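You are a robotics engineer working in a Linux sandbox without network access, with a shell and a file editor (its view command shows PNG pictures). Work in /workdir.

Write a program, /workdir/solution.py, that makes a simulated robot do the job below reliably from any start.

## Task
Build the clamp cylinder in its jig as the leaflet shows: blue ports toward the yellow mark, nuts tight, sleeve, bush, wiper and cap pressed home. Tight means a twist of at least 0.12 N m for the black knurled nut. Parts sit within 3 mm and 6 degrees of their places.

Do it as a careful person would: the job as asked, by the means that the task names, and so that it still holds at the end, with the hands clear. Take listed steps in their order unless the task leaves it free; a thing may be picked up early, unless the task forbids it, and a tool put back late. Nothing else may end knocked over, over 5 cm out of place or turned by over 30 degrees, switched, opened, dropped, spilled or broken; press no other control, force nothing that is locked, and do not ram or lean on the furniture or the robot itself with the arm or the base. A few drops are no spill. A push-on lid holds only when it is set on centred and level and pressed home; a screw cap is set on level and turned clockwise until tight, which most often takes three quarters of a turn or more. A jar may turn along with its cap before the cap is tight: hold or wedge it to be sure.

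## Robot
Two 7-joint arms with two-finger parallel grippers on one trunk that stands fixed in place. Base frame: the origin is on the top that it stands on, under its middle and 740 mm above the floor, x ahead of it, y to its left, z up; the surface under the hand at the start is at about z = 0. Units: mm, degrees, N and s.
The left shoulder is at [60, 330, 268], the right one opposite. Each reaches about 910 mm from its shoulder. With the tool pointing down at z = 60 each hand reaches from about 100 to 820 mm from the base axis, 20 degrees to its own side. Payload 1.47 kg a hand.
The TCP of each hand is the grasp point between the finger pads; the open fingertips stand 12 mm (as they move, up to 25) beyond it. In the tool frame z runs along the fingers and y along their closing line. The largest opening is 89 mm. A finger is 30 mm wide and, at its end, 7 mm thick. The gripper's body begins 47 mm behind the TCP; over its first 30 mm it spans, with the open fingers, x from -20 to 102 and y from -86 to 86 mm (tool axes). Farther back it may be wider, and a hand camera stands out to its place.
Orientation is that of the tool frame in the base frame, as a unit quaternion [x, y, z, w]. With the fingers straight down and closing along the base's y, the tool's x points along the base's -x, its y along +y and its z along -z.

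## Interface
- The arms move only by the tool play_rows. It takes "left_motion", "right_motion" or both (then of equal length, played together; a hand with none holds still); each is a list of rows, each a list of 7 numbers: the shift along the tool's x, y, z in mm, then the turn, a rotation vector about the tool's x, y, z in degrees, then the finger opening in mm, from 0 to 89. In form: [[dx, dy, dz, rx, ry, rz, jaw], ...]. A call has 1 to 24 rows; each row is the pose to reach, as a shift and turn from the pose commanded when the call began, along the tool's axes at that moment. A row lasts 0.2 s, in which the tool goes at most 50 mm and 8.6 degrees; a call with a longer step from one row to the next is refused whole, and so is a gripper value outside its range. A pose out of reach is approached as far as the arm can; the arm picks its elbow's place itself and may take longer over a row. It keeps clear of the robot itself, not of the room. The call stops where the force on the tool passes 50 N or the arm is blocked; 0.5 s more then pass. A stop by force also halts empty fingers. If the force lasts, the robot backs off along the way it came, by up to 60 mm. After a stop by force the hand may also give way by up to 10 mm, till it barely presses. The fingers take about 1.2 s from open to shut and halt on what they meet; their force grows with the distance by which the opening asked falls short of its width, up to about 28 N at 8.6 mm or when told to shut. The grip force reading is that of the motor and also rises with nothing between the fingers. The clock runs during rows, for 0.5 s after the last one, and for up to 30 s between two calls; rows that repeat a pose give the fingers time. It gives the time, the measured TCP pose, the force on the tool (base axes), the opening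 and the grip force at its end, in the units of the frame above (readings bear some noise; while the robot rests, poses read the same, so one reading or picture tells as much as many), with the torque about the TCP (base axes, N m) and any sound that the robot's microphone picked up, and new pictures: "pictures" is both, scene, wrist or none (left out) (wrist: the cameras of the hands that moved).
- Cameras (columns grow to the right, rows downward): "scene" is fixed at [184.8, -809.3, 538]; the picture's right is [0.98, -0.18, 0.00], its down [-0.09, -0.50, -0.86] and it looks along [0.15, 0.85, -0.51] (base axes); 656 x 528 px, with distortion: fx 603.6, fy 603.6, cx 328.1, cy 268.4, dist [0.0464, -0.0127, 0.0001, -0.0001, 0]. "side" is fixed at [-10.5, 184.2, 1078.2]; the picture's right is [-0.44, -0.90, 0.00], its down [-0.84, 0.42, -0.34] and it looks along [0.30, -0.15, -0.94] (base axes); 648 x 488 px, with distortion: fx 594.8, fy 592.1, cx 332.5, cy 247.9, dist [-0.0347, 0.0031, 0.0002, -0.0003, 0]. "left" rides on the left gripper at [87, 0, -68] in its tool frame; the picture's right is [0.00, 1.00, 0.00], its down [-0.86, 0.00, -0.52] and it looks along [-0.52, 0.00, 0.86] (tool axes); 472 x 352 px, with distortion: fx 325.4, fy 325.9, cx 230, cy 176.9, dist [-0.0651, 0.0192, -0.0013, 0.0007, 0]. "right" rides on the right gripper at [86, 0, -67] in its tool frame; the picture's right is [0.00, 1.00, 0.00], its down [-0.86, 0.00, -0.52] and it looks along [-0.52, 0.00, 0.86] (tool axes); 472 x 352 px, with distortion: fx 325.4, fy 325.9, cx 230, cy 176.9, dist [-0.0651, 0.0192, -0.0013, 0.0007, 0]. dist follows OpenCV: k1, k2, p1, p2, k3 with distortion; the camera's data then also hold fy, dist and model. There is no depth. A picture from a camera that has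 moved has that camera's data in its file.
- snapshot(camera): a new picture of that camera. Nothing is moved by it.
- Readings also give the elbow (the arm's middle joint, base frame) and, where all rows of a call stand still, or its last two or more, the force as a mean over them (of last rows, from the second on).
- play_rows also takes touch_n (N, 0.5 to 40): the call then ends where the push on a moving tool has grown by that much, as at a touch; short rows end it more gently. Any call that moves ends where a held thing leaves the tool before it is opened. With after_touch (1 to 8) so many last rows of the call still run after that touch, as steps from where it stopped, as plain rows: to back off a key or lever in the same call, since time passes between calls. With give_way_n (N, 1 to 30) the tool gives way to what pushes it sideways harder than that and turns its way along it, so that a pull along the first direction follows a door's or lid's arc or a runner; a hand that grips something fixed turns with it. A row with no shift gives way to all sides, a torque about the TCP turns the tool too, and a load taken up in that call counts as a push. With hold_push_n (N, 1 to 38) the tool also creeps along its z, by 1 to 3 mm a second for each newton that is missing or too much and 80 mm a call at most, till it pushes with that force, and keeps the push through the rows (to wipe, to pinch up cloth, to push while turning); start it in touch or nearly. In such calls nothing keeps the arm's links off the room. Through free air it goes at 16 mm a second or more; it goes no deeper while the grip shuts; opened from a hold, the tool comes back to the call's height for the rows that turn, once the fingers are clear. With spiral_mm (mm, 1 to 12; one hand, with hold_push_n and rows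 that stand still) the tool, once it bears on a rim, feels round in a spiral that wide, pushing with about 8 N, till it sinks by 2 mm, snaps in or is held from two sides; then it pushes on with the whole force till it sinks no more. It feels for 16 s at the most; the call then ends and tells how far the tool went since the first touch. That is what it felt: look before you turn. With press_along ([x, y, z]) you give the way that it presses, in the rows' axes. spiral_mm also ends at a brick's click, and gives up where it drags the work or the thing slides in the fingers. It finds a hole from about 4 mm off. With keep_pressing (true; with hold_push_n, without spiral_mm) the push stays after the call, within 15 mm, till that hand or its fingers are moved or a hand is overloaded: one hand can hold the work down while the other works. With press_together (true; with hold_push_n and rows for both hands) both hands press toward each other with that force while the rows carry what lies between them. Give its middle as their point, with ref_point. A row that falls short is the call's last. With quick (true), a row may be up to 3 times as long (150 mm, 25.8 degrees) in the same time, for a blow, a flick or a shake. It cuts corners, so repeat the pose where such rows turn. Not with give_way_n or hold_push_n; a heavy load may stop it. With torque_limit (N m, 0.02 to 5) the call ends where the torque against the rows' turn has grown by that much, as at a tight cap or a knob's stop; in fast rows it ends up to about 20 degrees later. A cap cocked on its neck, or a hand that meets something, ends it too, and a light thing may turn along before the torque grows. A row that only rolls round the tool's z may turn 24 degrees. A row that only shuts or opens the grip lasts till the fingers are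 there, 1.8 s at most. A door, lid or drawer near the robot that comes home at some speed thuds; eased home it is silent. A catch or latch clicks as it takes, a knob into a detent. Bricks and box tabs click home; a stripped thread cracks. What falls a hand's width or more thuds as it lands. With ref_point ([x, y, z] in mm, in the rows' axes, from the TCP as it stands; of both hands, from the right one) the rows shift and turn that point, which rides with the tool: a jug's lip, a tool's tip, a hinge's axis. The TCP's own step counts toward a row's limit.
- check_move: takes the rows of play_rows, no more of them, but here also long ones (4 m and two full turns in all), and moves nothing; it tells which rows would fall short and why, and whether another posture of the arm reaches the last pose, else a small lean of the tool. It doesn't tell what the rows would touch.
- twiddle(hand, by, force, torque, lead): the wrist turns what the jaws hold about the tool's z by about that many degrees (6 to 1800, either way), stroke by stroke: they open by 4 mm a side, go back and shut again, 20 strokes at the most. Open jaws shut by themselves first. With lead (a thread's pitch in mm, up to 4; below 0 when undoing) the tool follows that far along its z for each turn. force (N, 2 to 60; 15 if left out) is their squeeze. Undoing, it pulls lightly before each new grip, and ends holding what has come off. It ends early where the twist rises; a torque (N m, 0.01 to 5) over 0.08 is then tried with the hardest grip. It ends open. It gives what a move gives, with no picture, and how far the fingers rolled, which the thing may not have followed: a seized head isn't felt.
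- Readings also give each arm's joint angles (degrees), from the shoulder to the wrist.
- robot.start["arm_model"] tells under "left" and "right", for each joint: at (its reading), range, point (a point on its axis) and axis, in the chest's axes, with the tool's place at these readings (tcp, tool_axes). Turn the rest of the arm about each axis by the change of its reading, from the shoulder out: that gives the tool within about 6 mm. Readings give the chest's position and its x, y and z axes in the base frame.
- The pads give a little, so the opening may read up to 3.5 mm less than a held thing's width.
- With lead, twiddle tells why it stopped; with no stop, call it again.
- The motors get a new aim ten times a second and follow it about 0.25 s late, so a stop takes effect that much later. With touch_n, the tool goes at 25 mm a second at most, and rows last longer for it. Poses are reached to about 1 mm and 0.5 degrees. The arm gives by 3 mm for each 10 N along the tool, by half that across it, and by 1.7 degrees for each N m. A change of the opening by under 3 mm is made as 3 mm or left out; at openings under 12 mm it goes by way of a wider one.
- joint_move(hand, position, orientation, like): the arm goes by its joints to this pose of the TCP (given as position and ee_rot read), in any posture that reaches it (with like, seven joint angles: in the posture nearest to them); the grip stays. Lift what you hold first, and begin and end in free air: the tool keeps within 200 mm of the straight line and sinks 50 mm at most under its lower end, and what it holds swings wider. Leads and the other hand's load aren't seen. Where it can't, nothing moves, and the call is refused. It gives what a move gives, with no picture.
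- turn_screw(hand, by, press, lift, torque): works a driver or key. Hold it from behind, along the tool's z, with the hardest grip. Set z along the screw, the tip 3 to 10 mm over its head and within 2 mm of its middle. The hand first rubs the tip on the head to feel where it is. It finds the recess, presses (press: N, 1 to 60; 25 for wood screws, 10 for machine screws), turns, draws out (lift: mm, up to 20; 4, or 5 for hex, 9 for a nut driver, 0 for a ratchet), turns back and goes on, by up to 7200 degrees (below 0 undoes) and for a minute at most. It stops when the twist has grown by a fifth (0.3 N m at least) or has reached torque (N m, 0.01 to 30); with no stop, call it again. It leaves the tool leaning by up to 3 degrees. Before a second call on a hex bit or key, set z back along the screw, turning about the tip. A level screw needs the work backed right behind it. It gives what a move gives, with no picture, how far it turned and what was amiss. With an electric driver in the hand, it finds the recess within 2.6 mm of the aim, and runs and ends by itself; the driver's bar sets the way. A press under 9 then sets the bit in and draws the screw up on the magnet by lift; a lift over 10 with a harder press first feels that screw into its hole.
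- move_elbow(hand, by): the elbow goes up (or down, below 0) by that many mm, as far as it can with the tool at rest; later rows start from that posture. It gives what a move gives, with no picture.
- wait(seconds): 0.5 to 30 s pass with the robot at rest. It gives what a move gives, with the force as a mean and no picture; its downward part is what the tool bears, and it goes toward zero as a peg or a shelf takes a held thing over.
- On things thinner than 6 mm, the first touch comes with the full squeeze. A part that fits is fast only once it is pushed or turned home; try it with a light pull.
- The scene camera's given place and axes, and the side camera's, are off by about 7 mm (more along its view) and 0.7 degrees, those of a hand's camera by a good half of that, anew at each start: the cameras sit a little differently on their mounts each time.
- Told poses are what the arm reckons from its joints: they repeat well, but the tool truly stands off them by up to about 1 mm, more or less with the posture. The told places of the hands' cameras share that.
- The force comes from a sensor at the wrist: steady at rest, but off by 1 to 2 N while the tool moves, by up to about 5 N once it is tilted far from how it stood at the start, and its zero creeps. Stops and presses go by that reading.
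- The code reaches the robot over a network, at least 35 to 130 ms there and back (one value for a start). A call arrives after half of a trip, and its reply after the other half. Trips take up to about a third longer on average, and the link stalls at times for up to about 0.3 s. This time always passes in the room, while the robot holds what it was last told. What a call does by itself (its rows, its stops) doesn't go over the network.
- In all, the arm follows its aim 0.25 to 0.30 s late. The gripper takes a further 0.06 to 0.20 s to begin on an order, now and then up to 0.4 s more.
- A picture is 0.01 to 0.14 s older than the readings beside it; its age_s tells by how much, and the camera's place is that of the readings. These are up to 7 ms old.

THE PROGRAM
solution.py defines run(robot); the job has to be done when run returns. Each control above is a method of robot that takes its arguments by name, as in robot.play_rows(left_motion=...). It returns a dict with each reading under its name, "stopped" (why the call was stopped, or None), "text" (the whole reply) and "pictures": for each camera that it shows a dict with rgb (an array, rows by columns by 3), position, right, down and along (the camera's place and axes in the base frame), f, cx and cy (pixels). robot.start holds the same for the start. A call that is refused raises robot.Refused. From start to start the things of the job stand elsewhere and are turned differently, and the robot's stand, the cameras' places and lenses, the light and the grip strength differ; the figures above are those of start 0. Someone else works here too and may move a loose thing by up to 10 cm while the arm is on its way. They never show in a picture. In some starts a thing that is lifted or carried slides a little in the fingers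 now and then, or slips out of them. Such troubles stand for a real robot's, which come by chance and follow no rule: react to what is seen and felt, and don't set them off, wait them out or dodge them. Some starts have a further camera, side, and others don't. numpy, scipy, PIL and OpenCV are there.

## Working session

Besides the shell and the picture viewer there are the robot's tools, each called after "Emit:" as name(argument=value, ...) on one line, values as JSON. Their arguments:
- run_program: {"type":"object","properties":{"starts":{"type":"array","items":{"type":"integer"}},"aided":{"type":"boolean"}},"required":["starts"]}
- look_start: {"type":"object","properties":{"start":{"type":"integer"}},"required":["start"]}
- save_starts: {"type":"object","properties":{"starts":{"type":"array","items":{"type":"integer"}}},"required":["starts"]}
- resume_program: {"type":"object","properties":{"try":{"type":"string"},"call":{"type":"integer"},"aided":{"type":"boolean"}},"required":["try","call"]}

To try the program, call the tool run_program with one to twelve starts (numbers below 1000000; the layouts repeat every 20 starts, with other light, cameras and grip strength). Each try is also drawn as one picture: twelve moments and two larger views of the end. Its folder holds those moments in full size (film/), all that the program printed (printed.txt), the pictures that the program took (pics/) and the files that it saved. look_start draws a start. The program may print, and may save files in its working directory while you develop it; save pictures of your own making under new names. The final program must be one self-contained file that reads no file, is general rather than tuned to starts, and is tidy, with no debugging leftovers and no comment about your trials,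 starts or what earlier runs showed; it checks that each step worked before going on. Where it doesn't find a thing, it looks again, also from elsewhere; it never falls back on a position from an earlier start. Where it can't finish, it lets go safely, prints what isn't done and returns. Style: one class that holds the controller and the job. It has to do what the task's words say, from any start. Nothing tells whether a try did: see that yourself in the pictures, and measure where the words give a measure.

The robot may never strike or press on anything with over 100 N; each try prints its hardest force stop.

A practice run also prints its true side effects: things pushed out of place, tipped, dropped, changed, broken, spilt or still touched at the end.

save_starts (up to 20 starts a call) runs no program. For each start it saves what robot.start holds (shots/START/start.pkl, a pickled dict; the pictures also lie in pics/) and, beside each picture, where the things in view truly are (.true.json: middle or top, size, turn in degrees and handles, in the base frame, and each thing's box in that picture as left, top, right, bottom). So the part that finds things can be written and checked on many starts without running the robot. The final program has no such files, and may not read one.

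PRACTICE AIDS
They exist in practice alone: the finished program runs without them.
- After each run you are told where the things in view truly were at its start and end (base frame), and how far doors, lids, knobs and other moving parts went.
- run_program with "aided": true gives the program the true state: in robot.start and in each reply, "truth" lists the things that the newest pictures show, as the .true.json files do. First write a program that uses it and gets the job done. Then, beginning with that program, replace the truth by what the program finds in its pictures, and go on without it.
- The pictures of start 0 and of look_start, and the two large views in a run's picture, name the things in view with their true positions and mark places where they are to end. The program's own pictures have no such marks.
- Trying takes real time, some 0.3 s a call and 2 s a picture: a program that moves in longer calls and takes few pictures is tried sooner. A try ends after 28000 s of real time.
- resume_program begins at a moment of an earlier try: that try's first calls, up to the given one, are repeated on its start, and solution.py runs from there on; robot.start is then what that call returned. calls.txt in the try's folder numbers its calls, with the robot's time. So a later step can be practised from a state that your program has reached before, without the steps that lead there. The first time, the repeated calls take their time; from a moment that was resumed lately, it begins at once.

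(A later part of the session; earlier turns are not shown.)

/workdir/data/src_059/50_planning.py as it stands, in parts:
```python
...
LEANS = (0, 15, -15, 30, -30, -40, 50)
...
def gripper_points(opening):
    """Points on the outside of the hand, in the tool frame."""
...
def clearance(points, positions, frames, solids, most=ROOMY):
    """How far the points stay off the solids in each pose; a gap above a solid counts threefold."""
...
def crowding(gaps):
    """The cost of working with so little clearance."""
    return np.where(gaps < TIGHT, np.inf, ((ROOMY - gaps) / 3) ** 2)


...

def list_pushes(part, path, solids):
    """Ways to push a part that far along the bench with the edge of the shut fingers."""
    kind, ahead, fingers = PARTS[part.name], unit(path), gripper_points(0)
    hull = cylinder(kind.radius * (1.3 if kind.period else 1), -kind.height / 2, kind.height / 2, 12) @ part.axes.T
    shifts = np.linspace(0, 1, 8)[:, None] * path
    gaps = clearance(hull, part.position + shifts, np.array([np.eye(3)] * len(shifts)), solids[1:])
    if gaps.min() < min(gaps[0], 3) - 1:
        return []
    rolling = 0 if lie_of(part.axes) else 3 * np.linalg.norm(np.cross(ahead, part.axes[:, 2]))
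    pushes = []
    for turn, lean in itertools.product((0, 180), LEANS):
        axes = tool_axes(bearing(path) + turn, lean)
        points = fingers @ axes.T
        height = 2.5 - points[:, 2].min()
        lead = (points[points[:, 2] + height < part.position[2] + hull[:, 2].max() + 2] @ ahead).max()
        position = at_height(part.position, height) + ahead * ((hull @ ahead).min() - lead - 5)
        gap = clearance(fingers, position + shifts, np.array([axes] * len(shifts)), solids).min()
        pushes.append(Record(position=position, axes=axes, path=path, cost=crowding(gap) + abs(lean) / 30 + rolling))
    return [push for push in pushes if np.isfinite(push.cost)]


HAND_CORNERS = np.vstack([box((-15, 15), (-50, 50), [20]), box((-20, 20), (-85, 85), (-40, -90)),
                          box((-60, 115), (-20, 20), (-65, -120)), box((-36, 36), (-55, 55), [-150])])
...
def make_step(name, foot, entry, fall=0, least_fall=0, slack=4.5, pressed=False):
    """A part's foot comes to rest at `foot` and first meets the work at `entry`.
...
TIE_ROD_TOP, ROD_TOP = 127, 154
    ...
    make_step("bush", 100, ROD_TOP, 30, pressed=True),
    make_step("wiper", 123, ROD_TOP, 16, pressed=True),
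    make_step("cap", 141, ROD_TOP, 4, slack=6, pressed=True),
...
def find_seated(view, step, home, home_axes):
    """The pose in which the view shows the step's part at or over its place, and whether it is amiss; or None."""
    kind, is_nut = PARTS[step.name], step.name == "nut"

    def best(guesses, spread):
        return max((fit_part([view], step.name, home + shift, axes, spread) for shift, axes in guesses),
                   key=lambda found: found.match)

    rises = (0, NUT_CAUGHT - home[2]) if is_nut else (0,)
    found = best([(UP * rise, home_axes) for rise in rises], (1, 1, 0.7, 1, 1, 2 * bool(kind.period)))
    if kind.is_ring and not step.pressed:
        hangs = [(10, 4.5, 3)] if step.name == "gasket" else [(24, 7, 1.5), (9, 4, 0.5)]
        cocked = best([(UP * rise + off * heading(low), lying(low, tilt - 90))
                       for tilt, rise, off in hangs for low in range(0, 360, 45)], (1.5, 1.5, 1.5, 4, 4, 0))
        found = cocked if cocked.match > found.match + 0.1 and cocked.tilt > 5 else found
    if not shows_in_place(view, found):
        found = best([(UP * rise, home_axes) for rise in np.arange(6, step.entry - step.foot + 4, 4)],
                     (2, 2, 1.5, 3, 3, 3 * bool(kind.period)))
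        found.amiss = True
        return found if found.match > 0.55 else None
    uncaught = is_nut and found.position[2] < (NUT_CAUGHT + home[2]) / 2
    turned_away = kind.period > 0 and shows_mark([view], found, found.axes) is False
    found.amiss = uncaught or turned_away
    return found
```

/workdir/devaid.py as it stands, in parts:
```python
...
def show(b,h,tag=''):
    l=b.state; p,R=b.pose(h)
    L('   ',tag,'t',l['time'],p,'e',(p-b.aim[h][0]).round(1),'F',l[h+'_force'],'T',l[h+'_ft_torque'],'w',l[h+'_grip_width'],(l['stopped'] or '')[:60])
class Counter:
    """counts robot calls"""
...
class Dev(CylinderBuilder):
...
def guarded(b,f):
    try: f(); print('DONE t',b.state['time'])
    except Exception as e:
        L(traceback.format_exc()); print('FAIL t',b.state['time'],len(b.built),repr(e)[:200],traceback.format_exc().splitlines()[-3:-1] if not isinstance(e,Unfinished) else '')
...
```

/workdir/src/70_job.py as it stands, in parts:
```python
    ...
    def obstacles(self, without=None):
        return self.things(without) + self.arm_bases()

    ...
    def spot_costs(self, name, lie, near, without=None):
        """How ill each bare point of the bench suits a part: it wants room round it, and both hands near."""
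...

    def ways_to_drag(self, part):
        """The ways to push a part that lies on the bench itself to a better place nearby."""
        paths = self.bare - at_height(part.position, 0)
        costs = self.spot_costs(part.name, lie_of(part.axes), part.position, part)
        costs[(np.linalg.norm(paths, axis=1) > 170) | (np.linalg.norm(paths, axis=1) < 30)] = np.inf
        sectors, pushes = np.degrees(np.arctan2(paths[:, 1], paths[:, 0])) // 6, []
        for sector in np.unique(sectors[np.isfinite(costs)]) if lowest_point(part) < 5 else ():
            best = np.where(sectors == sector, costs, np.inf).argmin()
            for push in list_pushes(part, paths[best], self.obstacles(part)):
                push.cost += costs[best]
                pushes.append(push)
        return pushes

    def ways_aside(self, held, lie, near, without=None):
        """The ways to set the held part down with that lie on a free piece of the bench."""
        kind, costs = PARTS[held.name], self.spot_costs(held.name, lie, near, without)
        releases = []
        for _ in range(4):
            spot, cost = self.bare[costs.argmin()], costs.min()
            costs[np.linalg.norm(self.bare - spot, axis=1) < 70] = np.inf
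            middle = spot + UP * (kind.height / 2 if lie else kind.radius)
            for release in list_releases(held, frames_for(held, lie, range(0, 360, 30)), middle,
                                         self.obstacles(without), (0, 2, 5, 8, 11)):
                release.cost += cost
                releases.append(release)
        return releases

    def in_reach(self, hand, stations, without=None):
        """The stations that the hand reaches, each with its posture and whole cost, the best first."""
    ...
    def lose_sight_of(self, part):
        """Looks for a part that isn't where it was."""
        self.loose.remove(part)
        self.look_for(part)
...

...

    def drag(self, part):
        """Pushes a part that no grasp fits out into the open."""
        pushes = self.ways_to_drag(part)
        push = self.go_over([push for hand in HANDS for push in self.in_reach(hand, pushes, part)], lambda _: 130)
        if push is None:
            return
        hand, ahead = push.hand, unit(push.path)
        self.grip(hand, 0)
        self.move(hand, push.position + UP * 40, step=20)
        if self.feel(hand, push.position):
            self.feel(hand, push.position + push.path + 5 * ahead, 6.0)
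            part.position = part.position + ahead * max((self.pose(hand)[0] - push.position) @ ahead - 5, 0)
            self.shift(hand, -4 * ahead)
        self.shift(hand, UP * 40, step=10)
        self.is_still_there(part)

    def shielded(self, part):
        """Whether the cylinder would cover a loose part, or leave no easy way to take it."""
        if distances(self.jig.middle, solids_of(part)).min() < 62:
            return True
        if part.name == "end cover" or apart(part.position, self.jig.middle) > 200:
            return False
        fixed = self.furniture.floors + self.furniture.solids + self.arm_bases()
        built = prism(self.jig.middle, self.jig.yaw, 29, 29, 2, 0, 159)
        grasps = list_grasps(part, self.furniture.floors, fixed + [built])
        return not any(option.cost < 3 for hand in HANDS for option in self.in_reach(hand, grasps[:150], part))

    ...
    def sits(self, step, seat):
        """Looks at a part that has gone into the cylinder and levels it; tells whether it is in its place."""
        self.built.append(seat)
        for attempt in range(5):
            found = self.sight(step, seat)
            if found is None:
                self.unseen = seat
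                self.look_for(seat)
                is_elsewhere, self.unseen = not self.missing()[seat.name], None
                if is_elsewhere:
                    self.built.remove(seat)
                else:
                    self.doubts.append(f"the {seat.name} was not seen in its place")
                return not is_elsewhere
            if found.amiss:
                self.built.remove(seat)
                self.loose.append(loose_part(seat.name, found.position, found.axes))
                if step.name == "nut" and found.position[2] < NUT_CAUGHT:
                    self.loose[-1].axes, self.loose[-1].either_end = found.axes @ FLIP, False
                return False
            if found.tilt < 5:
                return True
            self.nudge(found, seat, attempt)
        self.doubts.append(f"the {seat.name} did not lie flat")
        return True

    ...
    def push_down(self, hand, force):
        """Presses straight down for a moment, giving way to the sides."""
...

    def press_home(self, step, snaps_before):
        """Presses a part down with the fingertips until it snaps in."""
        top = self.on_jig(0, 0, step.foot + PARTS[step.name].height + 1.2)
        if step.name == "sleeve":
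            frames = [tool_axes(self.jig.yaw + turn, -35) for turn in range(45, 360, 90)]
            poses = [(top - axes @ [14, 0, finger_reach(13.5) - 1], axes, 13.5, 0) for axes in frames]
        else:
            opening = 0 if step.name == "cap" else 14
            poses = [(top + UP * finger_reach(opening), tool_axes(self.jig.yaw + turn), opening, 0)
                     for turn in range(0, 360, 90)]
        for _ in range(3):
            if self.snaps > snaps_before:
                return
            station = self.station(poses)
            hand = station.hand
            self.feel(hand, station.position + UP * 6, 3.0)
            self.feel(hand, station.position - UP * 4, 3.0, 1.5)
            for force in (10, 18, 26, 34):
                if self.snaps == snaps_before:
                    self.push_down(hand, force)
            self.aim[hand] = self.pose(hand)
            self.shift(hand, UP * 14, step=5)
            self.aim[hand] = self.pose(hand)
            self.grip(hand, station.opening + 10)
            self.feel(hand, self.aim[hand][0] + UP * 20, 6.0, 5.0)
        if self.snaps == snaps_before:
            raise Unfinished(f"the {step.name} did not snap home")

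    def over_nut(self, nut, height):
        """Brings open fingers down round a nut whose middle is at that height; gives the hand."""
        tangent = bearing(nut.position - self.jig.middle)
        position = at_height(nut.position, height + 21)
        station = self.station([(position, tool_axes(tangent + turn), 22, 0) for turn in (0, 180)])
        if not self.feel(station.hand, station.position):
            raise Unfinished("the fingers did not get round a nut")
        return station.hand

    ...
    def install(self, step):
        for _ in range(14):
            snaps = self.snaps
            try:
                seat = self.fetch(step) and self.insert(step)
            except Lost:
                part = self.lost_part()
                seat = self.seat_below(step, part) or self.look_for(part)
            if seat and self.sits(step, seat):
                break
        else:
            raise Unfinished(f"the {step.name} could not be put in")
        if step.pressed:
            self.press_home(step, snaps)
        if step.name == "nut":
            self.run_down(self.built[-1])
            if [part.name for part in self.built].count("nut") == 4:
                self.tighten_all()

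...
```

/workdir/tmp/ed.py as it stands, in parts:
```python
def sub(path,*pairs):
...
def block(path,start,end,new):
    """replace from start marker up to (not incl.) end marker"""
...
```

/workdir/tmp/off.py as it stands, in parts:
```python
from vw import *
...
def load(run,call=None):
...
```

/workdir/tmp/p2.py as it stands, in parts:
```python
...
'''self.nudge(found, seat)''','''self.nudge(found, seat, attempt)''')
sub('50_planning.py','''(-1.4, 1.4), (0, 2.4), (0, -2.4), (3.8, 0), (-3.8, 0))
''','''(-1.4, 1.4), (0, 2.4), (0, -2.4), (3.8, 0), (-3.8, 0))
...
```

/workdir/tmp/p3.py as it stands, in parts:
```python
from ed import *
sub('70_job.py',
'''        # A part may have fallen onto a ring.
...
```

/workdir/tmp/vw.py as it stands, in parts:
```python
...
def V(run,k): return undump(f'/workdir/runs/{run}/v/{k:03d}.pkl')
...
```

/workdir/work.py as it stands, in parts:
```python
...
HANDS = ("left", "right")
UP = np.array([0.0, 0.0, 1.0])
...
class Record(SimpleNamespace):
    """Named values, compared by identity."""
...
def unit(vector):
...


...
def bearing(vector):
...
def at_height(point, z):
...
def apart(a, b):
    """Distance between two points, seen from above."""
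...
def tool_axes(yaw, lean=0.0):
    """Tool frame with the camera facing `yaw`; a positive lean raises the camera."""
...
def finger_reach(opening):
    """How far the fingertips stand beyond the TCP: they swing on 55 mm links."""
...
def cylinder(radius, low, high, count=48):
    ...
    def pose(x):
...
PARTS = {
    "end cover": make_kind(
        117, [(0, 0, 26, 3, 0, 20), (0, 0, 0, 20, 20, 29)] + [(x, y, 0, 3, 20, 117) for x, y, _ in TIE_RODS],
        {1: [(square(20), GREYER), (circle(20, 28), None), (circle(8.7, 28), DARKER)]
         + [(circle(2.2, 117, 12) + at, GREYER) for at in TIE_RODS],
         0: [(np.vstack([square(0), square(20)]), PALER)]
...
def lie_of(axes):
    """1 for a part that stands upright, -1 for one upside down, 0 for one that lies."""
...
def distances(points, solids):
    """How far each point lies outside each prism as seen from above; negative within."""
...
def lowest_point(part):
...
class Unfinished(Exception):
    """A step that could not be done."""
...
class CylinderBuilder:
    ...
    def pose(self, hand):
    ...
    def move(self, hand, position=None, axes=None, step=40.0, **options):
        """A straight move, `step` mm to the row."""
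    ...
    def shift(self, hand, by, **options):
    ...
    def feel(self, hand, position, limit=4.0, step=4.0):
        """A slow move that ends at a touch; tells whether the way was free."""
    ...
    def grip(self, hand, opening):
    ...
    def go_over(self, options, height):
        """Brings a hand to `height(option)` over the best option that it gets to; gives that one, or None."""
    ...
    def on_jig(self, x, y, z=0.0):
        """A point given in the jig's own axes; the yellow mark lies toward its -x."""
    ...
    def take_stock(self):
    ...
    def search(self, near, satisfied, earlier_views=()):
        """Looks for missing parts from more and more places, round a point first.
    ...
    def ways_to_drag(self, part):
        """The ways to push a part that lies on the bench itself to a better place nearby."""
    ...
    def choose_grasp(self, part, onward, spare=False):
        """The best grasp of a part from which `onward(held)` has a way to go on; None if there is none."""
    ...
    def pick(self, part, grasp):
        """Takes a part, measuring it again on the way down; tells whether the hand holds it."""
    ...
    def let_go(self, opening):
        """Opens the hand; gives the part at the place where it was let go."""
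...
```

View /workdir/tmp/b.png

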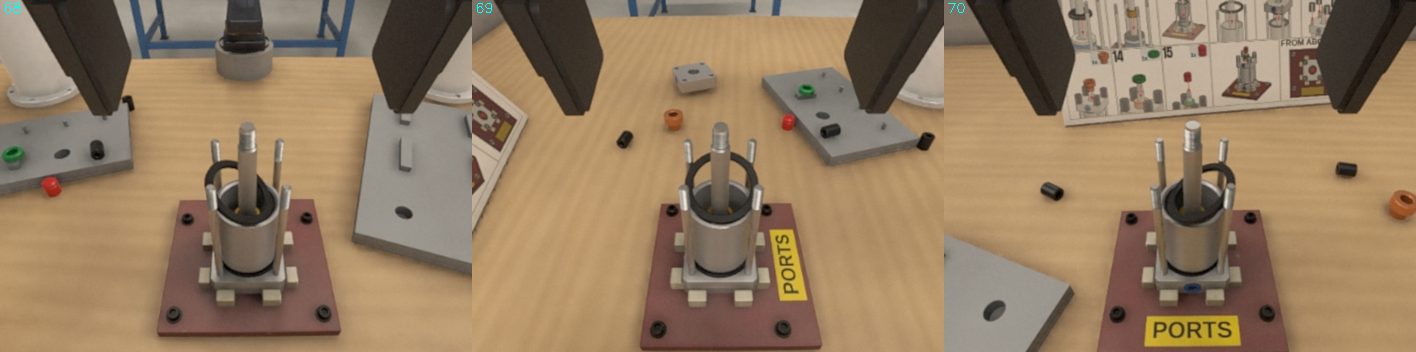

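View /workdir/tmp/a.png

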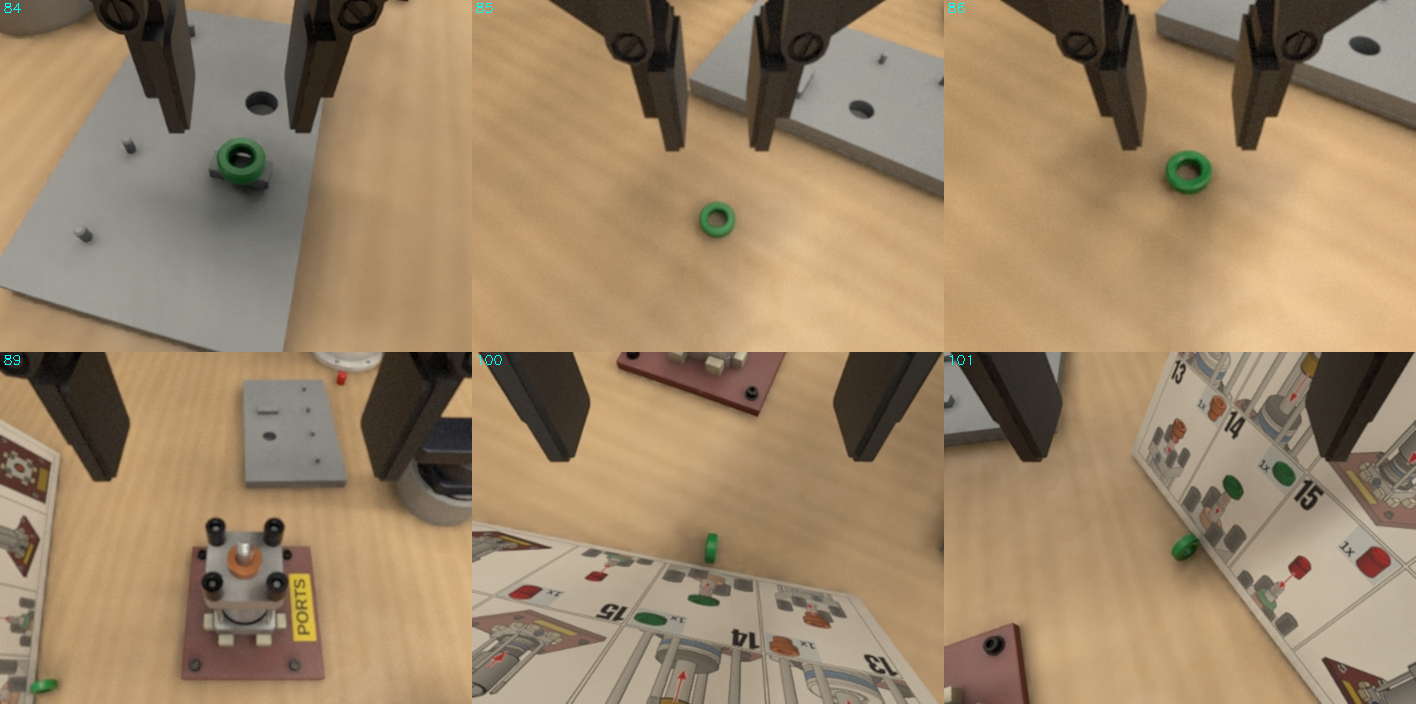

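```bash
cd /workdir && for f in runs/05[3689]*/log.txt; do awk '/^CP wiper/{p=1} /^CP cap/{p=0} p' $f | awk '/insert\(wiper/{p=1} /sits\(|put_aside/{p=0} p' | grep -E "SLIDE|feel" | sed -E 's/^ +//; s/ +/ /g; s/ T \[[^]]*\]//; s/SLIDE wiper (w [0-9.]+).*/\1/; s/feel->(True|False) to \[[^]]* ([0-9.]+) ?\] t [0-9.]+ \[[^]]* ([0-9.]+) ?\] e \[[^]]*\] F \[.*, ([-0-9.]+)\].*/\2>\3 F\4/' | head -4 | tr '\n' '|'; echo " $f"; done | sed 's/runs.//; s/.log.txt//'; echo; grep -h -E "LOST" runs/05[3689]*/log.txt | sed -E 's/.*(measured one|None) //; s/ +/ /g' | sort | cut -c1-90
```

```text
w 22.8|159.7>164.9 F1.6|159.7>165.3 F1.2|159.7>165.8 F1.4| 053_start40
w 22.4|159.8>159.7 F-0.5| 053_start41
w 22.4|159.5>165.8 F3.4|159.5>164.5 F2.0|159.5>164.9 F3.4| 053_start43
 053_start44
w 22.5|160.3>166. F1.8|160.3>160.6 F-0.4| 053_start46
w 22.8|159.9>165.8 F2.5|159.9>160.2 F0.8| 053_start47
w 22.9|156.6>180. F2.8|156.6>156.3 F0.5| 056_start44
w 22.8|159.9>165.5 F3.2|159.9>159.8 F1.1| 056_start48
w 22.8|159.2>159.4 F-0.7| 056_start49
w 22.8|159.8>160.1 F-0.1| 056_start52
w 22.8|160.5>166.4 F2.2|160.5>165.9 F2.5|160.5>166.3 F2.7| 056_start54
 056_start58
w 22.8|159.1>158.9 F-0.6| 056_start59
w 22.8|160.>159.8 F-0.9| 058_start50
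w 22.5|159.3>164.4 F2.5|159.3>165. F2.2|159.3>159.6 F1.1| 058_start51
w 22.9|159.7>164.9 F1.5|159.7>160.2 F-0.7| 058_start55
 058_start56
w 22.8|160.1>160.1 F-0.4| 058_start57
w 22.6|159.6>159.5 F0.0| 058_start60
w 22.9|159.5>178.6 F2.6|159.5>159.2 F0.4| 058_start73
w 22.4|153.6>166.1 F1.7|153.6>165.4 F1.6|153.6>166.5 F1.7| 058_start78
w 22.3|159.8>159.7 F0.5| 059_start61
w 22.1|159.8>164.7 F2.5|159.8>164.1 F0.8| 059_start62
w 22.4|159.7>165.2 F2.7|159.7>164.5 F2.8|159.7>166.3 F2.8| 059_start63
w 22.8|159.8>162.9 F-0.5|w 21.9|159.3>166.6 F0.7| 059_start64
w 22.8|159.4>165.6 F1.2|159.4>160.5 F-1.0| 059_start65
w 22.3|160.1>164.5 F2.2| 059_start66
w 22.9|160.>165.8 F2.3|160.>160.5 F0.4| 059_start67
w 22.7|160.4>166.8 F2.2|160.4>160.4 F0.2| 059_start68
w 22.8|160.>166.1 F2.3|160.>159.8 F0.7| 059_start69
w 22.0|160.>159.5 F0.1| 059_start72
w 22.8|159.6>159.7 F0.4| 059_start76
w 22.0|160.1>165.5 F2.0|160.1>166.4 F1.6|160.1>165.9 F1.9| 059_start77

barrel [533.1 12.9 278.9] 38.1 thud
barrel [537.9 157.9 239.5] 37.6 snap
bush [ 199.6 -345.8 179.4] 16.5 snap
bush [ 309.3 -182.2 54.1] 14.4 snap
end cover [ 552.2 -101.5 286.6] 58.0 thud
end cover [300. 251.1 252.8] 58.1 None
gasket [350.2 49.4 167.4] 25.7 thud
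gasket [350.8 201.4 166.2] 25.8 snap
gasket [351.5 200.2 166.7] 25.5 snap
gasket [351.6 150. 164.7] 25.7 snap
gasket [400. -0.1 164.3] 25.7 thud
gasket [421.3 303.8 235.4] 25.7 thud
nut [ 227.2 -349.3 75.4] 7.6 thud
nut [ 227.5 -349.9 211.7] 5.9 thud
nut [256.2 115. 42.5] 6.8 thud
nut [358.8 316.4 241.6] 6.4 thud
nut [398.1 -36.1 305.1] 7.0 thud
piston plate [462.7 438.4 233.5] 29.0 thud
piston rod [616.4 415.3 234.1] 0.0 thud
rod cover [ 454.3 -162.7 50.1] 48.8 snap
rod cover [445.6 92.9 249.6] 48.8 thud
wiper [251. 150.3 203.5] 11.8 snap
```

```bash
cd /workdir && python3 - <<'E'
import re,glob,collections
C=collections.Counter()
for f in glob.glob('runs/05[3689]*/log.txt'):
    step=fn=None; prev=''
    for l in open(f):
        m=re.match(r'CP (.*) call',l)
        if m: step=m.group(1)
        m=re.match(r' *(insert|sits|press_home|pick|put_aside|run_down|tighten|nudge|search)\(',l)
        if m: fn=m.group(1)
        m=re.search(r'HEARD [\d.]+ (.*)',l)
        if m: C[(m.group(1),step,fn)]+=1
for k,v in sorted(C.items(),key=str): print(v,k)
E
cd tmp; cat > t56.py <<'E'
from off import *
run='059_start63'
b=load(run); d=V(run,101); b.loose=d['loose']; b.built=d['built']
p=[p for p in b.loose if p.name=='wiper'][0]; print(p.position,p.axes[:,2],lowest_point(p))
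print([ (np.round(s,0).tolist(), round(float(distances(p.position,[s])[0]),1)) for s in b.furniture.solids if distances(p.position,[s])[0]<30])
print(len(b.ways_to_drag(p)))
E
python3 t56.py
```

```text
30 ('snap', 'bush', 'press_home')
7 ('snap', 'cap', 'insert')
22 ('snap', 'cap', 'press_home')
31 ('snap', 'sleeve', 'press_home')
29 ('snap', 'wiper', 'press_home')
1 ('thud', 'wiper', 'sits')
[436.93 228.6   12.88] [ 0.4  -0.91 -0.08] 1.1070180709741972
[([538.0, 143.0, 12.0, 72.0, 216.0, 0.0, 0.0, 32.0], 9.5), ([545.0, 144.0, 12.0, 64.0, 216.0, 0.0, 0.0, 62.0], 24.5)]
0
```

```bash
cd /workdir/tmp && cat > p4.py <<'E'
from ed import *
block('50_planning.py','def list_pushes(','HAND_CORNERS','''def list_drags(part, path, solids):
    """Ways to draw a low part that far along the bench, with the shut fingers pressing on its top."""
    kind, fingers = PARTS[part.name], gripper_points(0)
    hull = cylinder(kind.radius * (1.3 if kind.period else 1), -kind.height / 2, kind.height / 2, 12) @ part.axes.T
    shifts = np.linspace(0, 1, 8)[:, None] * path
    gaps = clearance(hull, part.position + shifts, np.array([np.eye(3)] * len(shifts)), solids[1:])
    if gaps.min() < min(gaps[0], 3) - 1 or (lie_of(part.axes) and kind.height > 30):
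        return []
    rolling = 0 if lie_of(part.axes) else 2 * np.linalg.norm(np.cross(unit(path), part.axes[:, 2]))
    drags = []
    for turn, lean in itertools.product(range(0, 360, 90), LEANS):
        axes = tool_axes(bearing(path) + turn, lean)
        position = part.position - axes @ [15 * np.sign(lean), 0, finger_reach(0)]
        gap = clearance(fingers, position + shifts, np.array([axes] * len(shifts)), solids[1:]).min()
        drags.append(Record(position=position, axes=axes, path=path, cost=crowding(gap) + abs(lean) / 30 + rolling))
    return [drag for drag in drags if np.isfinite(drag.cost)]


''')
block('70_job.py','    def ways_to_drag(','    def ways_aside(','''    def ways_to_drag(self, part):
        """The ways to draw a part that lies on the bench itself to a better place nearby."""
        paths = self.bare - at_height(part.position, 0)
        costs = self.spot_costs(part.name, lie_of(part.axes), part.position, part)
        costs[(np.linalg.norm(paths, axis=1) > 170) | (np.linalg.norm(paths, axis=1) < 30)] = np.inf
        sectors, drags = np.degrees(np.arctan2(paths[:, 1], paths[:, 0])) // 10, []
        for sector in np.unique(sectors[np.isfinite(costs)]) if lowest_point(part) < 5 else ():
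            best = np.where(sectors == sector, costs, np.inf).argmin()
            for drag in list_drags(part, paths[best], self.obstacles(part)):
                drag.cost += costs[best]
                drags.append(drag)
        return drags

''')
block('70_job.py','    def drag(self','    def shielded(','''    def drag(self, part):
        """Draws a part that no grasp fits out into the open."""
        drags = self.ways_to_drag(part)
        drag = self.go_over([drag for hand in HANDS for drag in self.in_reach(hand, drags, part)], lambda _: 130)
        if drag is None:
            return
        self.grip(drag.hand, 0)
        self.move(drag.hand, drag.position + UP * 45, step=20)
        self.feel(drag.hand, drag.position - UP, 3.0)
        self.shift(drag.hand, drag.path - UP * 0.5, step=5, touch_n=12)
        self.shift(drag.hand, UP * 40, step=10)
        part.position = part.position + drag.path / 2
        self.lose_sight_of(part)

''')
block('70_job.py','    def press_home(','    def over_nut(','''    def press_home(self, step, may_be_home):
        """Presses a part down with the fingertips until it snaps in; it may have done so as it was set on."""
        top, snaps = self.on_jig(0, 0, step.foot + PARTS[step.name].height + 1.2), self.snaps
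        if step.name == "sleeve":
            frames = [tool_axes(self.jig.yaw + turn, -35) for turn in range(45, 360, 90)]
            poses = [(top - axes @ [14, 0, finger_reach(13.5) - 1], axes, 13.5, 0) for axes in frames]
        else:
            opening = 0 if step.name == "cap" else 14
            poses = [(top + UP * finger_reach(opening), tool_axes(self.jig.yaw + turn), opening, 0)
                     for turn in range(0, 360, 90)]
        for _ in range(3):
            station = self.station(poses)
            hand = station.hand
            self.feel(hand, station.position + UP * 6, 3.0)
            self.feel(hand, station.position - UP * 4, 3.0, 1.5)
            for force in (10, 18, 26) if may_be_home else (10, 18, 26, 34):
                if self.snaps == snaps:
                    self.push_down(hand, force)
            self.aim[hand] = self.pose(hand)
            self.shift(hand, UP * 14, step=5)
            self.aim[hand] = self.pose(hand)
            self.grip(hand, station.opening + 10)
            self.feel(hand, self.aim[hand][0] + UP * 20, 6.0, 5.0)
            if self.snaps > snaps or may_be_home:
                return
        raise Unfinished(f"the {step.name} did not snap home")

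''')
sub('70_job.py','''            self.press_home(step, snaps)''','''            self.press_home(step, self.snaps > snaps)''',
'''            if found.tilt < 5:
''','''            if found.tilt < 5 or step.pressed:
''')
sub('50_planning.py','''make_step("wiper", 123, ROD_TOP, 16, pressed=True)''','''make_step("wiper", 123, ROD_TOP, 16, slack=13, pressed=True)''',
'''        found.amiss = True
''','''        found.amiss = not step.pressed or found.position[2] - kind.height / 2 > step.entry - 10  # else the press does it
''')
E
python3 p4.py; cd ..; python3 build.py; python3 tmp/lint.py; python3 build.py tmp/full.py; cd tmp; cat >> t56.py <<'E'
import time
for lean in (30,-30):
    A=tool_axes(0,lean); P=gripper_points(0); print(lean,P[(P@A.T)[:,2].argmin()])
t=time.time(); D=b.ways_to_drag(p); O=[d for h in HANDS for d in b.in_reach(h,D,p)]; print(time.time()-t,len(O))
for o in sorted(O,key=lambda o:o.cost)[:5]: print(o.hand,o.path,o.cost,o.axes[:,2])
E
python3 t56.py; cat t41.py
```

```text
2267 lines
undefined set()
self.? set()
unused set() set()
long [1252]
2414 lines
[436.93 228.6   12.88] [ 0.4  -0.91 -0.08] 1.1070180709741972
[([538.0, 143.0, 12.0, 72.0, 216.0, 0.0, 0.0, 32.0], 9.5), ([545.0, 144.0, 12.0, 64.0, 216.0, 0.0, 0.0, 62.0], 24.5)]
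49
30 [-15.     0.    24.56]
-30 [15.    0.   24.56]
4.575528860092163 77
right [-61.93  16.4    0.  ] 3.58935385795704 [ 0.25 -0.07 -0.97]
left [-86.93  61.4    0.  ] 3.6570543351503413 [ 0.21 -0.15 -0.97]
left [-71.93  36.4    0.  ] 3.752322282988002 [ 0.23 -0.12 -0.97]
right [-56.93   6.4    0.  ] 3.842381160220384 [ 0.26 -0.03 -0.97]
right [-71.93  36.4    0.  ] 3.900416570111362 [ 0.23 -0.12 -0.97]
from off import *
b=load('057_start58',586)
p=[p for p in b.loose if p.name=='nut'][0]
p0=p.position.copy(); a0=p.axes.copy()
rng=np.random.default_rng(0)
for k in range(3):
    p.position=p0+[*rng.normal(0,1.2,2),0]; p.axes=turn_z(rng.normal(0,2))@a0
    t=time.time(); G=b.ways_to_drag(p); t=time.time()-t
    print(p.position,len(G),round(t,1))
    for h in HANDS:
        o=b.in_reach(h,G,p); print('  ',h,len(o),[(g.path.round().tolist(),g.position.round().tolist(),g.axes[:,2].round(2).tolist(),round(float(g.cost),1)) for g in o[:3]])
```

```bash
cd /workdir/tmp && cat > p5.py <<'E'
from ed import *
sub('50_planning.py','''[15 * np.sign(lean), 0, finger_reach(0)]''','''[-15 * np.sign(lean), 0, finger_reach(0)]''',
'''        found.amiss = not step.pressed or found.position[2] - kind.height / 2 > step.entry - 10  # else the press does it
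''','''        is_threaded = found.position[2] - kind.height / 2 < step.entry - 10
        found.amiss = not (step.pressed and is_threaded)  # the press takes it the rest of the way
''')
E
python3 p5.py; cat > e9.py <<'E'
def run(robot):
    b=Dev(Counter(robot))
    def get(name):
        return min((p for p in b.loose if p.name==name),key=lambda p:(lowest_point(p)>5,apart(p.position,np.array([420,60,0]))))
    def lay(name,lie):
        p=get(name)
        g=b.choose_grasp(p,lambda held:b.ways_aside(held,lie,p.position,p),spare=True)
        if not g or not b.pick(p,g): print('no pick',name); return
        held=b.held; hand=held.hand
        r=b.go_over(b.in_reach(hand,b.ways_aside(held,lie,held.came_from)),lambda _:20)
        b.feel(hand,r.position-UP*1.5,3.0); q=b.let_go(r.opening); b.loose.append(q); b.shift(hand,UP*20,step=10)
        b.lose_sight_of(q)
    def dr(name,lean,along=None):
        p=get(name); p0=p.position.copy(); a0=p.axes[:,2].copy()
        D=[d for d in Dev.ways_to_drag(b,p) if abs(math.degrees(math.acos(-d.axes[2,2]))-lean)<1]
        if along is not None: D=[d for d in D if abs(abs(unit(d.path)@a0)-along)<0.3]
        b.ways_to_drag=lambda part:D
        used=[]
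        og=b.go_over
        def go(o,h):
            r=og(o,h); used.append(r); return r
        b.go_over=go
        sh=b.shift
        def shift(h,by,**k):
            r=sh(h,by,**k)
            if k.get('touch_n')==12: show(b,h,'dragged'); used.append(b.force(h))
            return r
        b.shift=shift
        b.drag(p); del b.go_over,b.shift
        q=min((x for x in b.loose if x.name==name),key=lambda x:apart(x.position,p0),default=None)
        d=used[0] if used else None
        print(name,'lean',lean,'along',along,'path',d and d.path.round(),'F',[u for u in used if isinstance(u,np.ndarray)],'moved',q and (q.position-p0),a0.round(2),'->',q and q.axes[:,2].round(2))
    def A():
        dr('nut',0,1); dr('nut',30,0); dr('nut',30,1); dr('sleeve',15); dr('rod cover',30)
    def B():
        lay('wiper',0); dr('wiper',15,0); dr('wiper',30,1); dr('wiper',30); dr('wiper',0)
    def C():
        lay('gasket',1); dr('gasket',30); lay('blue seal',1); dr('blue seal',30); dr('blue seal',0)
    def D():
        lay('piston plate',1); dr('piston plate',40); dr('cap',15); dr('bush',30); lay('barrel',0); dr('barrel',15,1); dr('barrel',15,0)
    def main():
        b.take_stock()
        j=b.jig.middle
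        {(400,0):A,(400,100):B,(400,200):C,(350,150):D}[(round(j[0]/50)*50,round(j[1]/50)*50)]()
    guarded(b,main)
E
cd ..; python3 build.py; python3 tmp/lint.py; python3 build.py tmp/e9.py
```

```text
2268 lines
undefined set()
self.? set()
unused set() set()
long []
2456 lines
```

Emit:
run_program(starts=[24,25,27,28], aided=true)

```text
start 24: the program ran to its end; ended at 89 s after 52 calls; force stops 0; side effects: none; picture: runs/060_start24/film.png
truly, at the start (base frame, mm): end cover middle [551.0, -102.0, 59.0], turned 100.0 degrees; piston rod middle [352.0, 404.0, 64.0], turned -87.0 degrees; black gasket middle [297.0, 263.0, 28.0], turned -111.0 degrees; black gasket middle [268.0, 185.0, 28.0], turned -111.0 degrees; blue piston seal middle [213.0, 295.0, 29.0], turned -111.0 degrees; white guide ring middle [184.0, 216.0, 29.0], turned -111.0 degrees; dark piston plate middle [382.0, 232.0, 29.0], turned -111.0 degrees; cylinder barrel middle [532.0, 13.0, 28.0], turned 85.0 degrees; rod cover middle [438.0, -333.0, 14.0], turned 111.0 degrees; brass cushion sleeve middle [298.0, -72.0, 7.0], turned -70.0 degrees; bronze rod bush middle [460.0, -217.0, 12.0], turned -97.0 degrees; green wiper ring middle [271.0, -268.0, 30.0], turned -74.0 degrees; red thread cap middle [304.0, -217.0, 9.0], turned 25.0 degrees; black knurled nut middle [132.0, -174.0, 10.0], turned -166.0 degrees; black knurled nut middle [473.0, 38.0, 7.0], turned 14.0 degrees; black knurled nut middle [261.0, -173.0, 26.0], turned 6.0 degrees
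truly, at the end (base frame, mm): end cover middle [551.0, -102.0, 59.0], turned 100.0 degrees; piston rod middle [352.0, 404.0, 64.0], turned -87.0 degrees; black gasket middle [297.0, 263.0, 28.0], turned -111.0 degrees; black gasket middle [268.0, 185.0, 28.0], turned -111.0 degrees; blue piston seal middle [213.0, 295.0, 29.0], turned -111.0 degrees; white guide ring middle [184.0, 216.0, 29.0], turned -111.0 degrees; dark piston plate middle [382.0, 232.0, 29.0], turned -111.0 degrees; cylinder barrel middle [532.0, 13.0, 28.0], turned 85.0 degrees; rod cover middle [438.0, -333.0, 14.0], turned 111.0 degrees; brass cushion sleeve middle [298.0, -72.0, 7.0], turned -70.0 degrees; bronze rod bush middle [460.0, -217.0, 12.0], turned -97.0 degrees; green wiper ring middle [271.0, -268.0, 30.0], turned -74.0 degrees; red thread cap middle [304.0, -217.0, 9.0], turned 25.0 degrees; black knurled nut middle [132.0, -174.0, 10.0], turned -166.0 degrees; black knurled nut middle [469.0, 107.0, 10.0], turned 77.0 degrees; black knurled nut middle [261.0, -173.0, 26.0], turned 6.0 degrees
nut lean 0 along 1 path [ -4. 107.   0.] F [array([ 0.5, -0.2, -0.3])] moved [-4.4 69.1  2.8] [-0.3  1.   0. ] -> [ 0. -0.  1.]
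FAIL t 89.0 0 ValueError('math domain error') ['    D=[d for d in Dev.ways_to_drag(b,p) if abs(math.degrees(math.acos(-d.axes[2,2]))-lean)<1]', '                                                            ~~~~~~~~~^^^^^^^^^^^^^^']

start 25: the program ran to its end; ended at 203 s after 127 calls; force stops 0; side effects: none; picture: runs/060_start25/film.png
truly, at the start (base frame, mm): end cover middle [526.0, 271.0, 59.0], turned -13.0 degrees; piston rod middle [359.0, 232.0, 64.0], turned -166.0 degrees; black gasket middle [302.0, 472.0, 28.0], turned -105.0 degrees; black gasket middle [279.0, 391.0, 28.0], turned -105.0 degrees; blue piston seal middle [215.0, 496.0, 29.0], turned -105.0 degrees; white guide ring middle [192.0, 415.0, 29.0], turned -105.0 degrees; dark piston plate middle [388.0, 448.0, 29.0], turned -105.0 degrees; cylinder barrel middle [546.0, 29.0, 28.0], turned 17.0 degrees; rod cover middle [545.0, 120.0, 14.0], turned 3.0 degrees; brass cushion sleeve middle [229.0, -185.0, 7.0], turned -179.0 degrees; bronze rod bush middle [434.0, 225.0, 12.0], turned 30.0 degrees; green wiper ring middle [412.0, -209.0, 30.0], turned -116.0 degrees; red thread cap middle [342.0, -331.0, 9.0], turned -52.0 degrees; black knurled nut middle [211.0, 90.0, 8.0], turned 91.0 degrees; black knurled nut middle [304.0, -190.0, 8.0], turned 128.0 degrees; black knurled nut middle [409.0, 107.0, 18.0], turned -37.0 degrees
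truly, at the end (base frame, mm): end cover middle [526.0, 271.0, 59.0], turned -13.0 degrees; piston rod middle [359.0, 232.0, 64.0], turned -166.0 degrees; black gasket middle [302.0, 472.0, 28.0], turned -105.0 degrees; black gasket middle [279.0, 391.0, 28.0], turned -105.0 degrees; blue piston seal middle [215.0, 496.0, 29.0], turned -105.0 degrees; white guide ring middle [192.0, 415.0, 29.0], turned -105.0 degrees; dark piston plate middle [388.0, 448.0, 29.0], turned -105.0 degrees; cylinder barrel middle [546.0, 29.0, 28.0], turned 17.0 degrees; rod cover middle [545.0, 120.0, 14.0], turned 3.0 degrees; brass cushion sleeve middle [229.0, -185.0, 7.0], turned -179.0 degrees; bronze rod bush middle [434.0, 225.0, 12.0], turned 30.0 degrees; green wiper ring middle [264.0, -95.0, 12.0], turned 179.0 degrees; red thread cap middle [342.0, -331.0, 9.0], turned -52.0 degrees; black knurled nut middle [211.0, 90.0, 8.0], turned 91.0 degrees; black knurled nut middle [304.0, -190.0, 8.0], turned 128.0 degrees; black knurled nut middle [409.0, 107.0, 18.0], turned -37.0 degrees
FAIL t 202.5 0 ValueError('min() iterable argument is empty') ['  File "solution.py", line 2415, in get', '    return min((p for p in b.loose if p.name==name),key=lambda p:(lowest_point(p)>5,apart(p.position,np.array([420,60,0]))))']

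start 27: the program ran to its end; ended at 89 s after 61 calls; force stops 0; side effects: none; picture: runs/060_start27/film.png
truly, at the start (base frame, mm): end cover middle [433.0, 387.0, 59.0], turned 167.0 degrees; piston rod middle [492.0, 255.0, 64.0], turned 81.0 degrees; black gasket middle [381.0, 577.0, 28.0], turned -85.0 degrees; black gasket middle [388.0, 493.0, 28.0], turned -85.0 degrees; blue piston seal middle [291.0, 570.0, 29.0], turned -85.0 degrees; white guide ring middle [298.0, 486.0, 29.0], turned -85.0 degrees; dark piston plate middle [471.0, 584.0, 29.0], turned -85.0 degrees; cylinder barrel middle [537.0, 158.0, 28.0], turned -106.0 degrees; rod cover middle [462.0, 1.0, 14.0], turned 128.0 degrees; brass cushion sleeve middle [345.0, 323.0, 7.0], turned 46.0 degrees; bronze rod bush middle [196.0, 265.0, 12.0], turned 120.0 degrees; green wiper ring middle [295.0, -105.0, 30.0], turned -92.0 degrees; red thread cap middle [555.0, 26.0, 9.0], turned 9.0 degrees; black knurled nut middle [449.0, 142.0, 18.0], turned -36.0 degrees; black knurled nut middle [208.0, 75.0, 8.0], turned -38.0 degrees; black knurled nut middle [256.0, 109.0, 8.0], turned 134.0 degrees
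truly, at the end (base frame, mm): end cover middle [433.0, 387.0, 59.0], turned 167.0 degrees; piston rod middle [492.0, 255.0, 64.0], turned 81.0 degrees; black gasket middle [381.0, 577.0, 28.0], turned -85.0 degrees; black gasket middle [435.0, -141.0, 2.0], turned -139.0 degrees; blue piston seal middle [291.0, 570.0, 29.0], turned -85.0 degrees; white guide ring middle [298.0, 486.0, 29.0], turned -85.0 degrees; dark piston plate middle [471.0, 584.0, 29.0], turned -85.0 degrees; cylinder barrel middle [537.0, 158.0, 28.0], turned -106.0 degrees; rod cover middle [462.0, 1.0, 14.0], turned 128.0 degrees; brass cushion sleeve middle [345.0, 323.0, 7.0], turned 46.0 degrees; bronze rod bush middle [196.0, 265.0, 12.0], turned 120.0 degrees; green wiper ring middle [295.0, -105.0, 30.0], turned -92.0 degrees; red thread cap middle [555.0, 26.0, 9.0], turned 9.0 degrees; black knurled nut middle [449.0, 142.0, 18.0], turned -36.0 degrees; black knurled nut middle [208.0, 75.0, 8.0], turned -38.0 degrees; black knurled nut middle [256.0, 109.0, 8.0], turned 134.0 degrees
FAIL t 88.5 0 ValueError('math domain error') ['    D=[d for d in Dev.ways_to_drag(b,p) if abs(math.degrees(math.acos(-d.axes[2,2]))-lean)<1]', '                                                            ~~~~~~~~~^^^^^^^^^^^^^^']

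start 28: the program ran to its end; ended at 96 s after 61 calls; force stops 0; side effects: none; picture: runs/060_start28/film.png
truly, at the start (base frame, mm): end cover middle [471.0, 239.0, 59.0], turned 144.0 degrees; piston rod middle [220.0, 259.0, 64.0], turned 169.0 degrees; black gasket middle [249.0, 527.0, 28.0], turned -88.0 degrees; black gasket middle [252.0, 443.0, 28.0], turned -88.0 degrees; blue piston seal middle [159.0, 524.0, 29.0], turned -88.0 degrees; white guide ring middle [162.0, 440.0, 29.0], turned -88.0 degrees; dark piston plate middle [339.0, 530.0, 29.0], turned -88.0 degrees; cylinder barrel middle [202.0, 152.0, 28.0], turned -57.0 degrees; rod cover middle [478.0, -105.0, 14.0], turned 85.0 degrees; brass cushion sleeve middle [528.0, -174.0, 7.0], turned 50.0 degrees; bronze rod bush middle [435.0, 28.0, 12.0], turned 33.0 degrees; green wiper ring middle [280.0, -143.0, 30.0], turned -100.0 degrees; red thread cap middle [383.0, -72.0, 9.0], turned -172.0 degrees; black knurled nut middle [357.0, 152.0, 17.0], turned -165.0 degrees; black knurled nut middle [286.0, -29.0, 26.0], turned -80.0 degrees; black knurled nut middle [345.0, 45.0, 8.0], turned -33.0 degrees
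truly, at the end (base frame, mm): end cover middle [471.0, 239.0, 59.0], turned 144.0 degrees; piston rod middle [220.0, 259.0, 64.0], turned 169.0 degrees; black gasket middle [249.0, 527.0, 28.0], turned -88.0 degrees; black gasket middle [252.0, 443.0, 28.0], turned -88.0 degrees; blue piston seal middle [159.0, 524.0, 29.0], turned -88.0 degrees; white guide ring middle [162.0, 440.0, 29.0], turned -88.0 degrees; dark piston plate middle [391.0, 320.0, 3.0], turned -106.0 degrees; cylinder barrel middle [202.0, 152.0, 28.0], turned -57.0 degrees; rod cover middle [478.0, -105.0, 14.0], turned 85.0 degrees; brass cushion sleeve middle [528.0, -174.0, 7.0], turned 50.0 degrees; bronze rod bush middle [435.0, 28.0, 12.0], turned 33.0 degrees; green wiper ring middle [280.0, -143.0, 30.0], turned -100.0 degrees; red thread cap middle [383.0, -72.0, 9.0], turned -172.0 degrees; black knurled nut middle [357.0, 152.0, 17.0], turned -165.0 degrees; black knurled nut middle [286.0, -29.0, 26.0], turned -80.0 degrees; black knurled nut middle [345.0, 45.0, 8.0], turned -33.0 degrees
FAIL t 95.8 0 ValueError('math domain error') ['    D=[d for d in Dev.ways_to_drag(b,p) if abs(math.degrees(math.acos(-d.axes[2,2]))-lean)<1]', '                                                            ~~~~~~~~~^^^^^^^^^^^^^^']
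```

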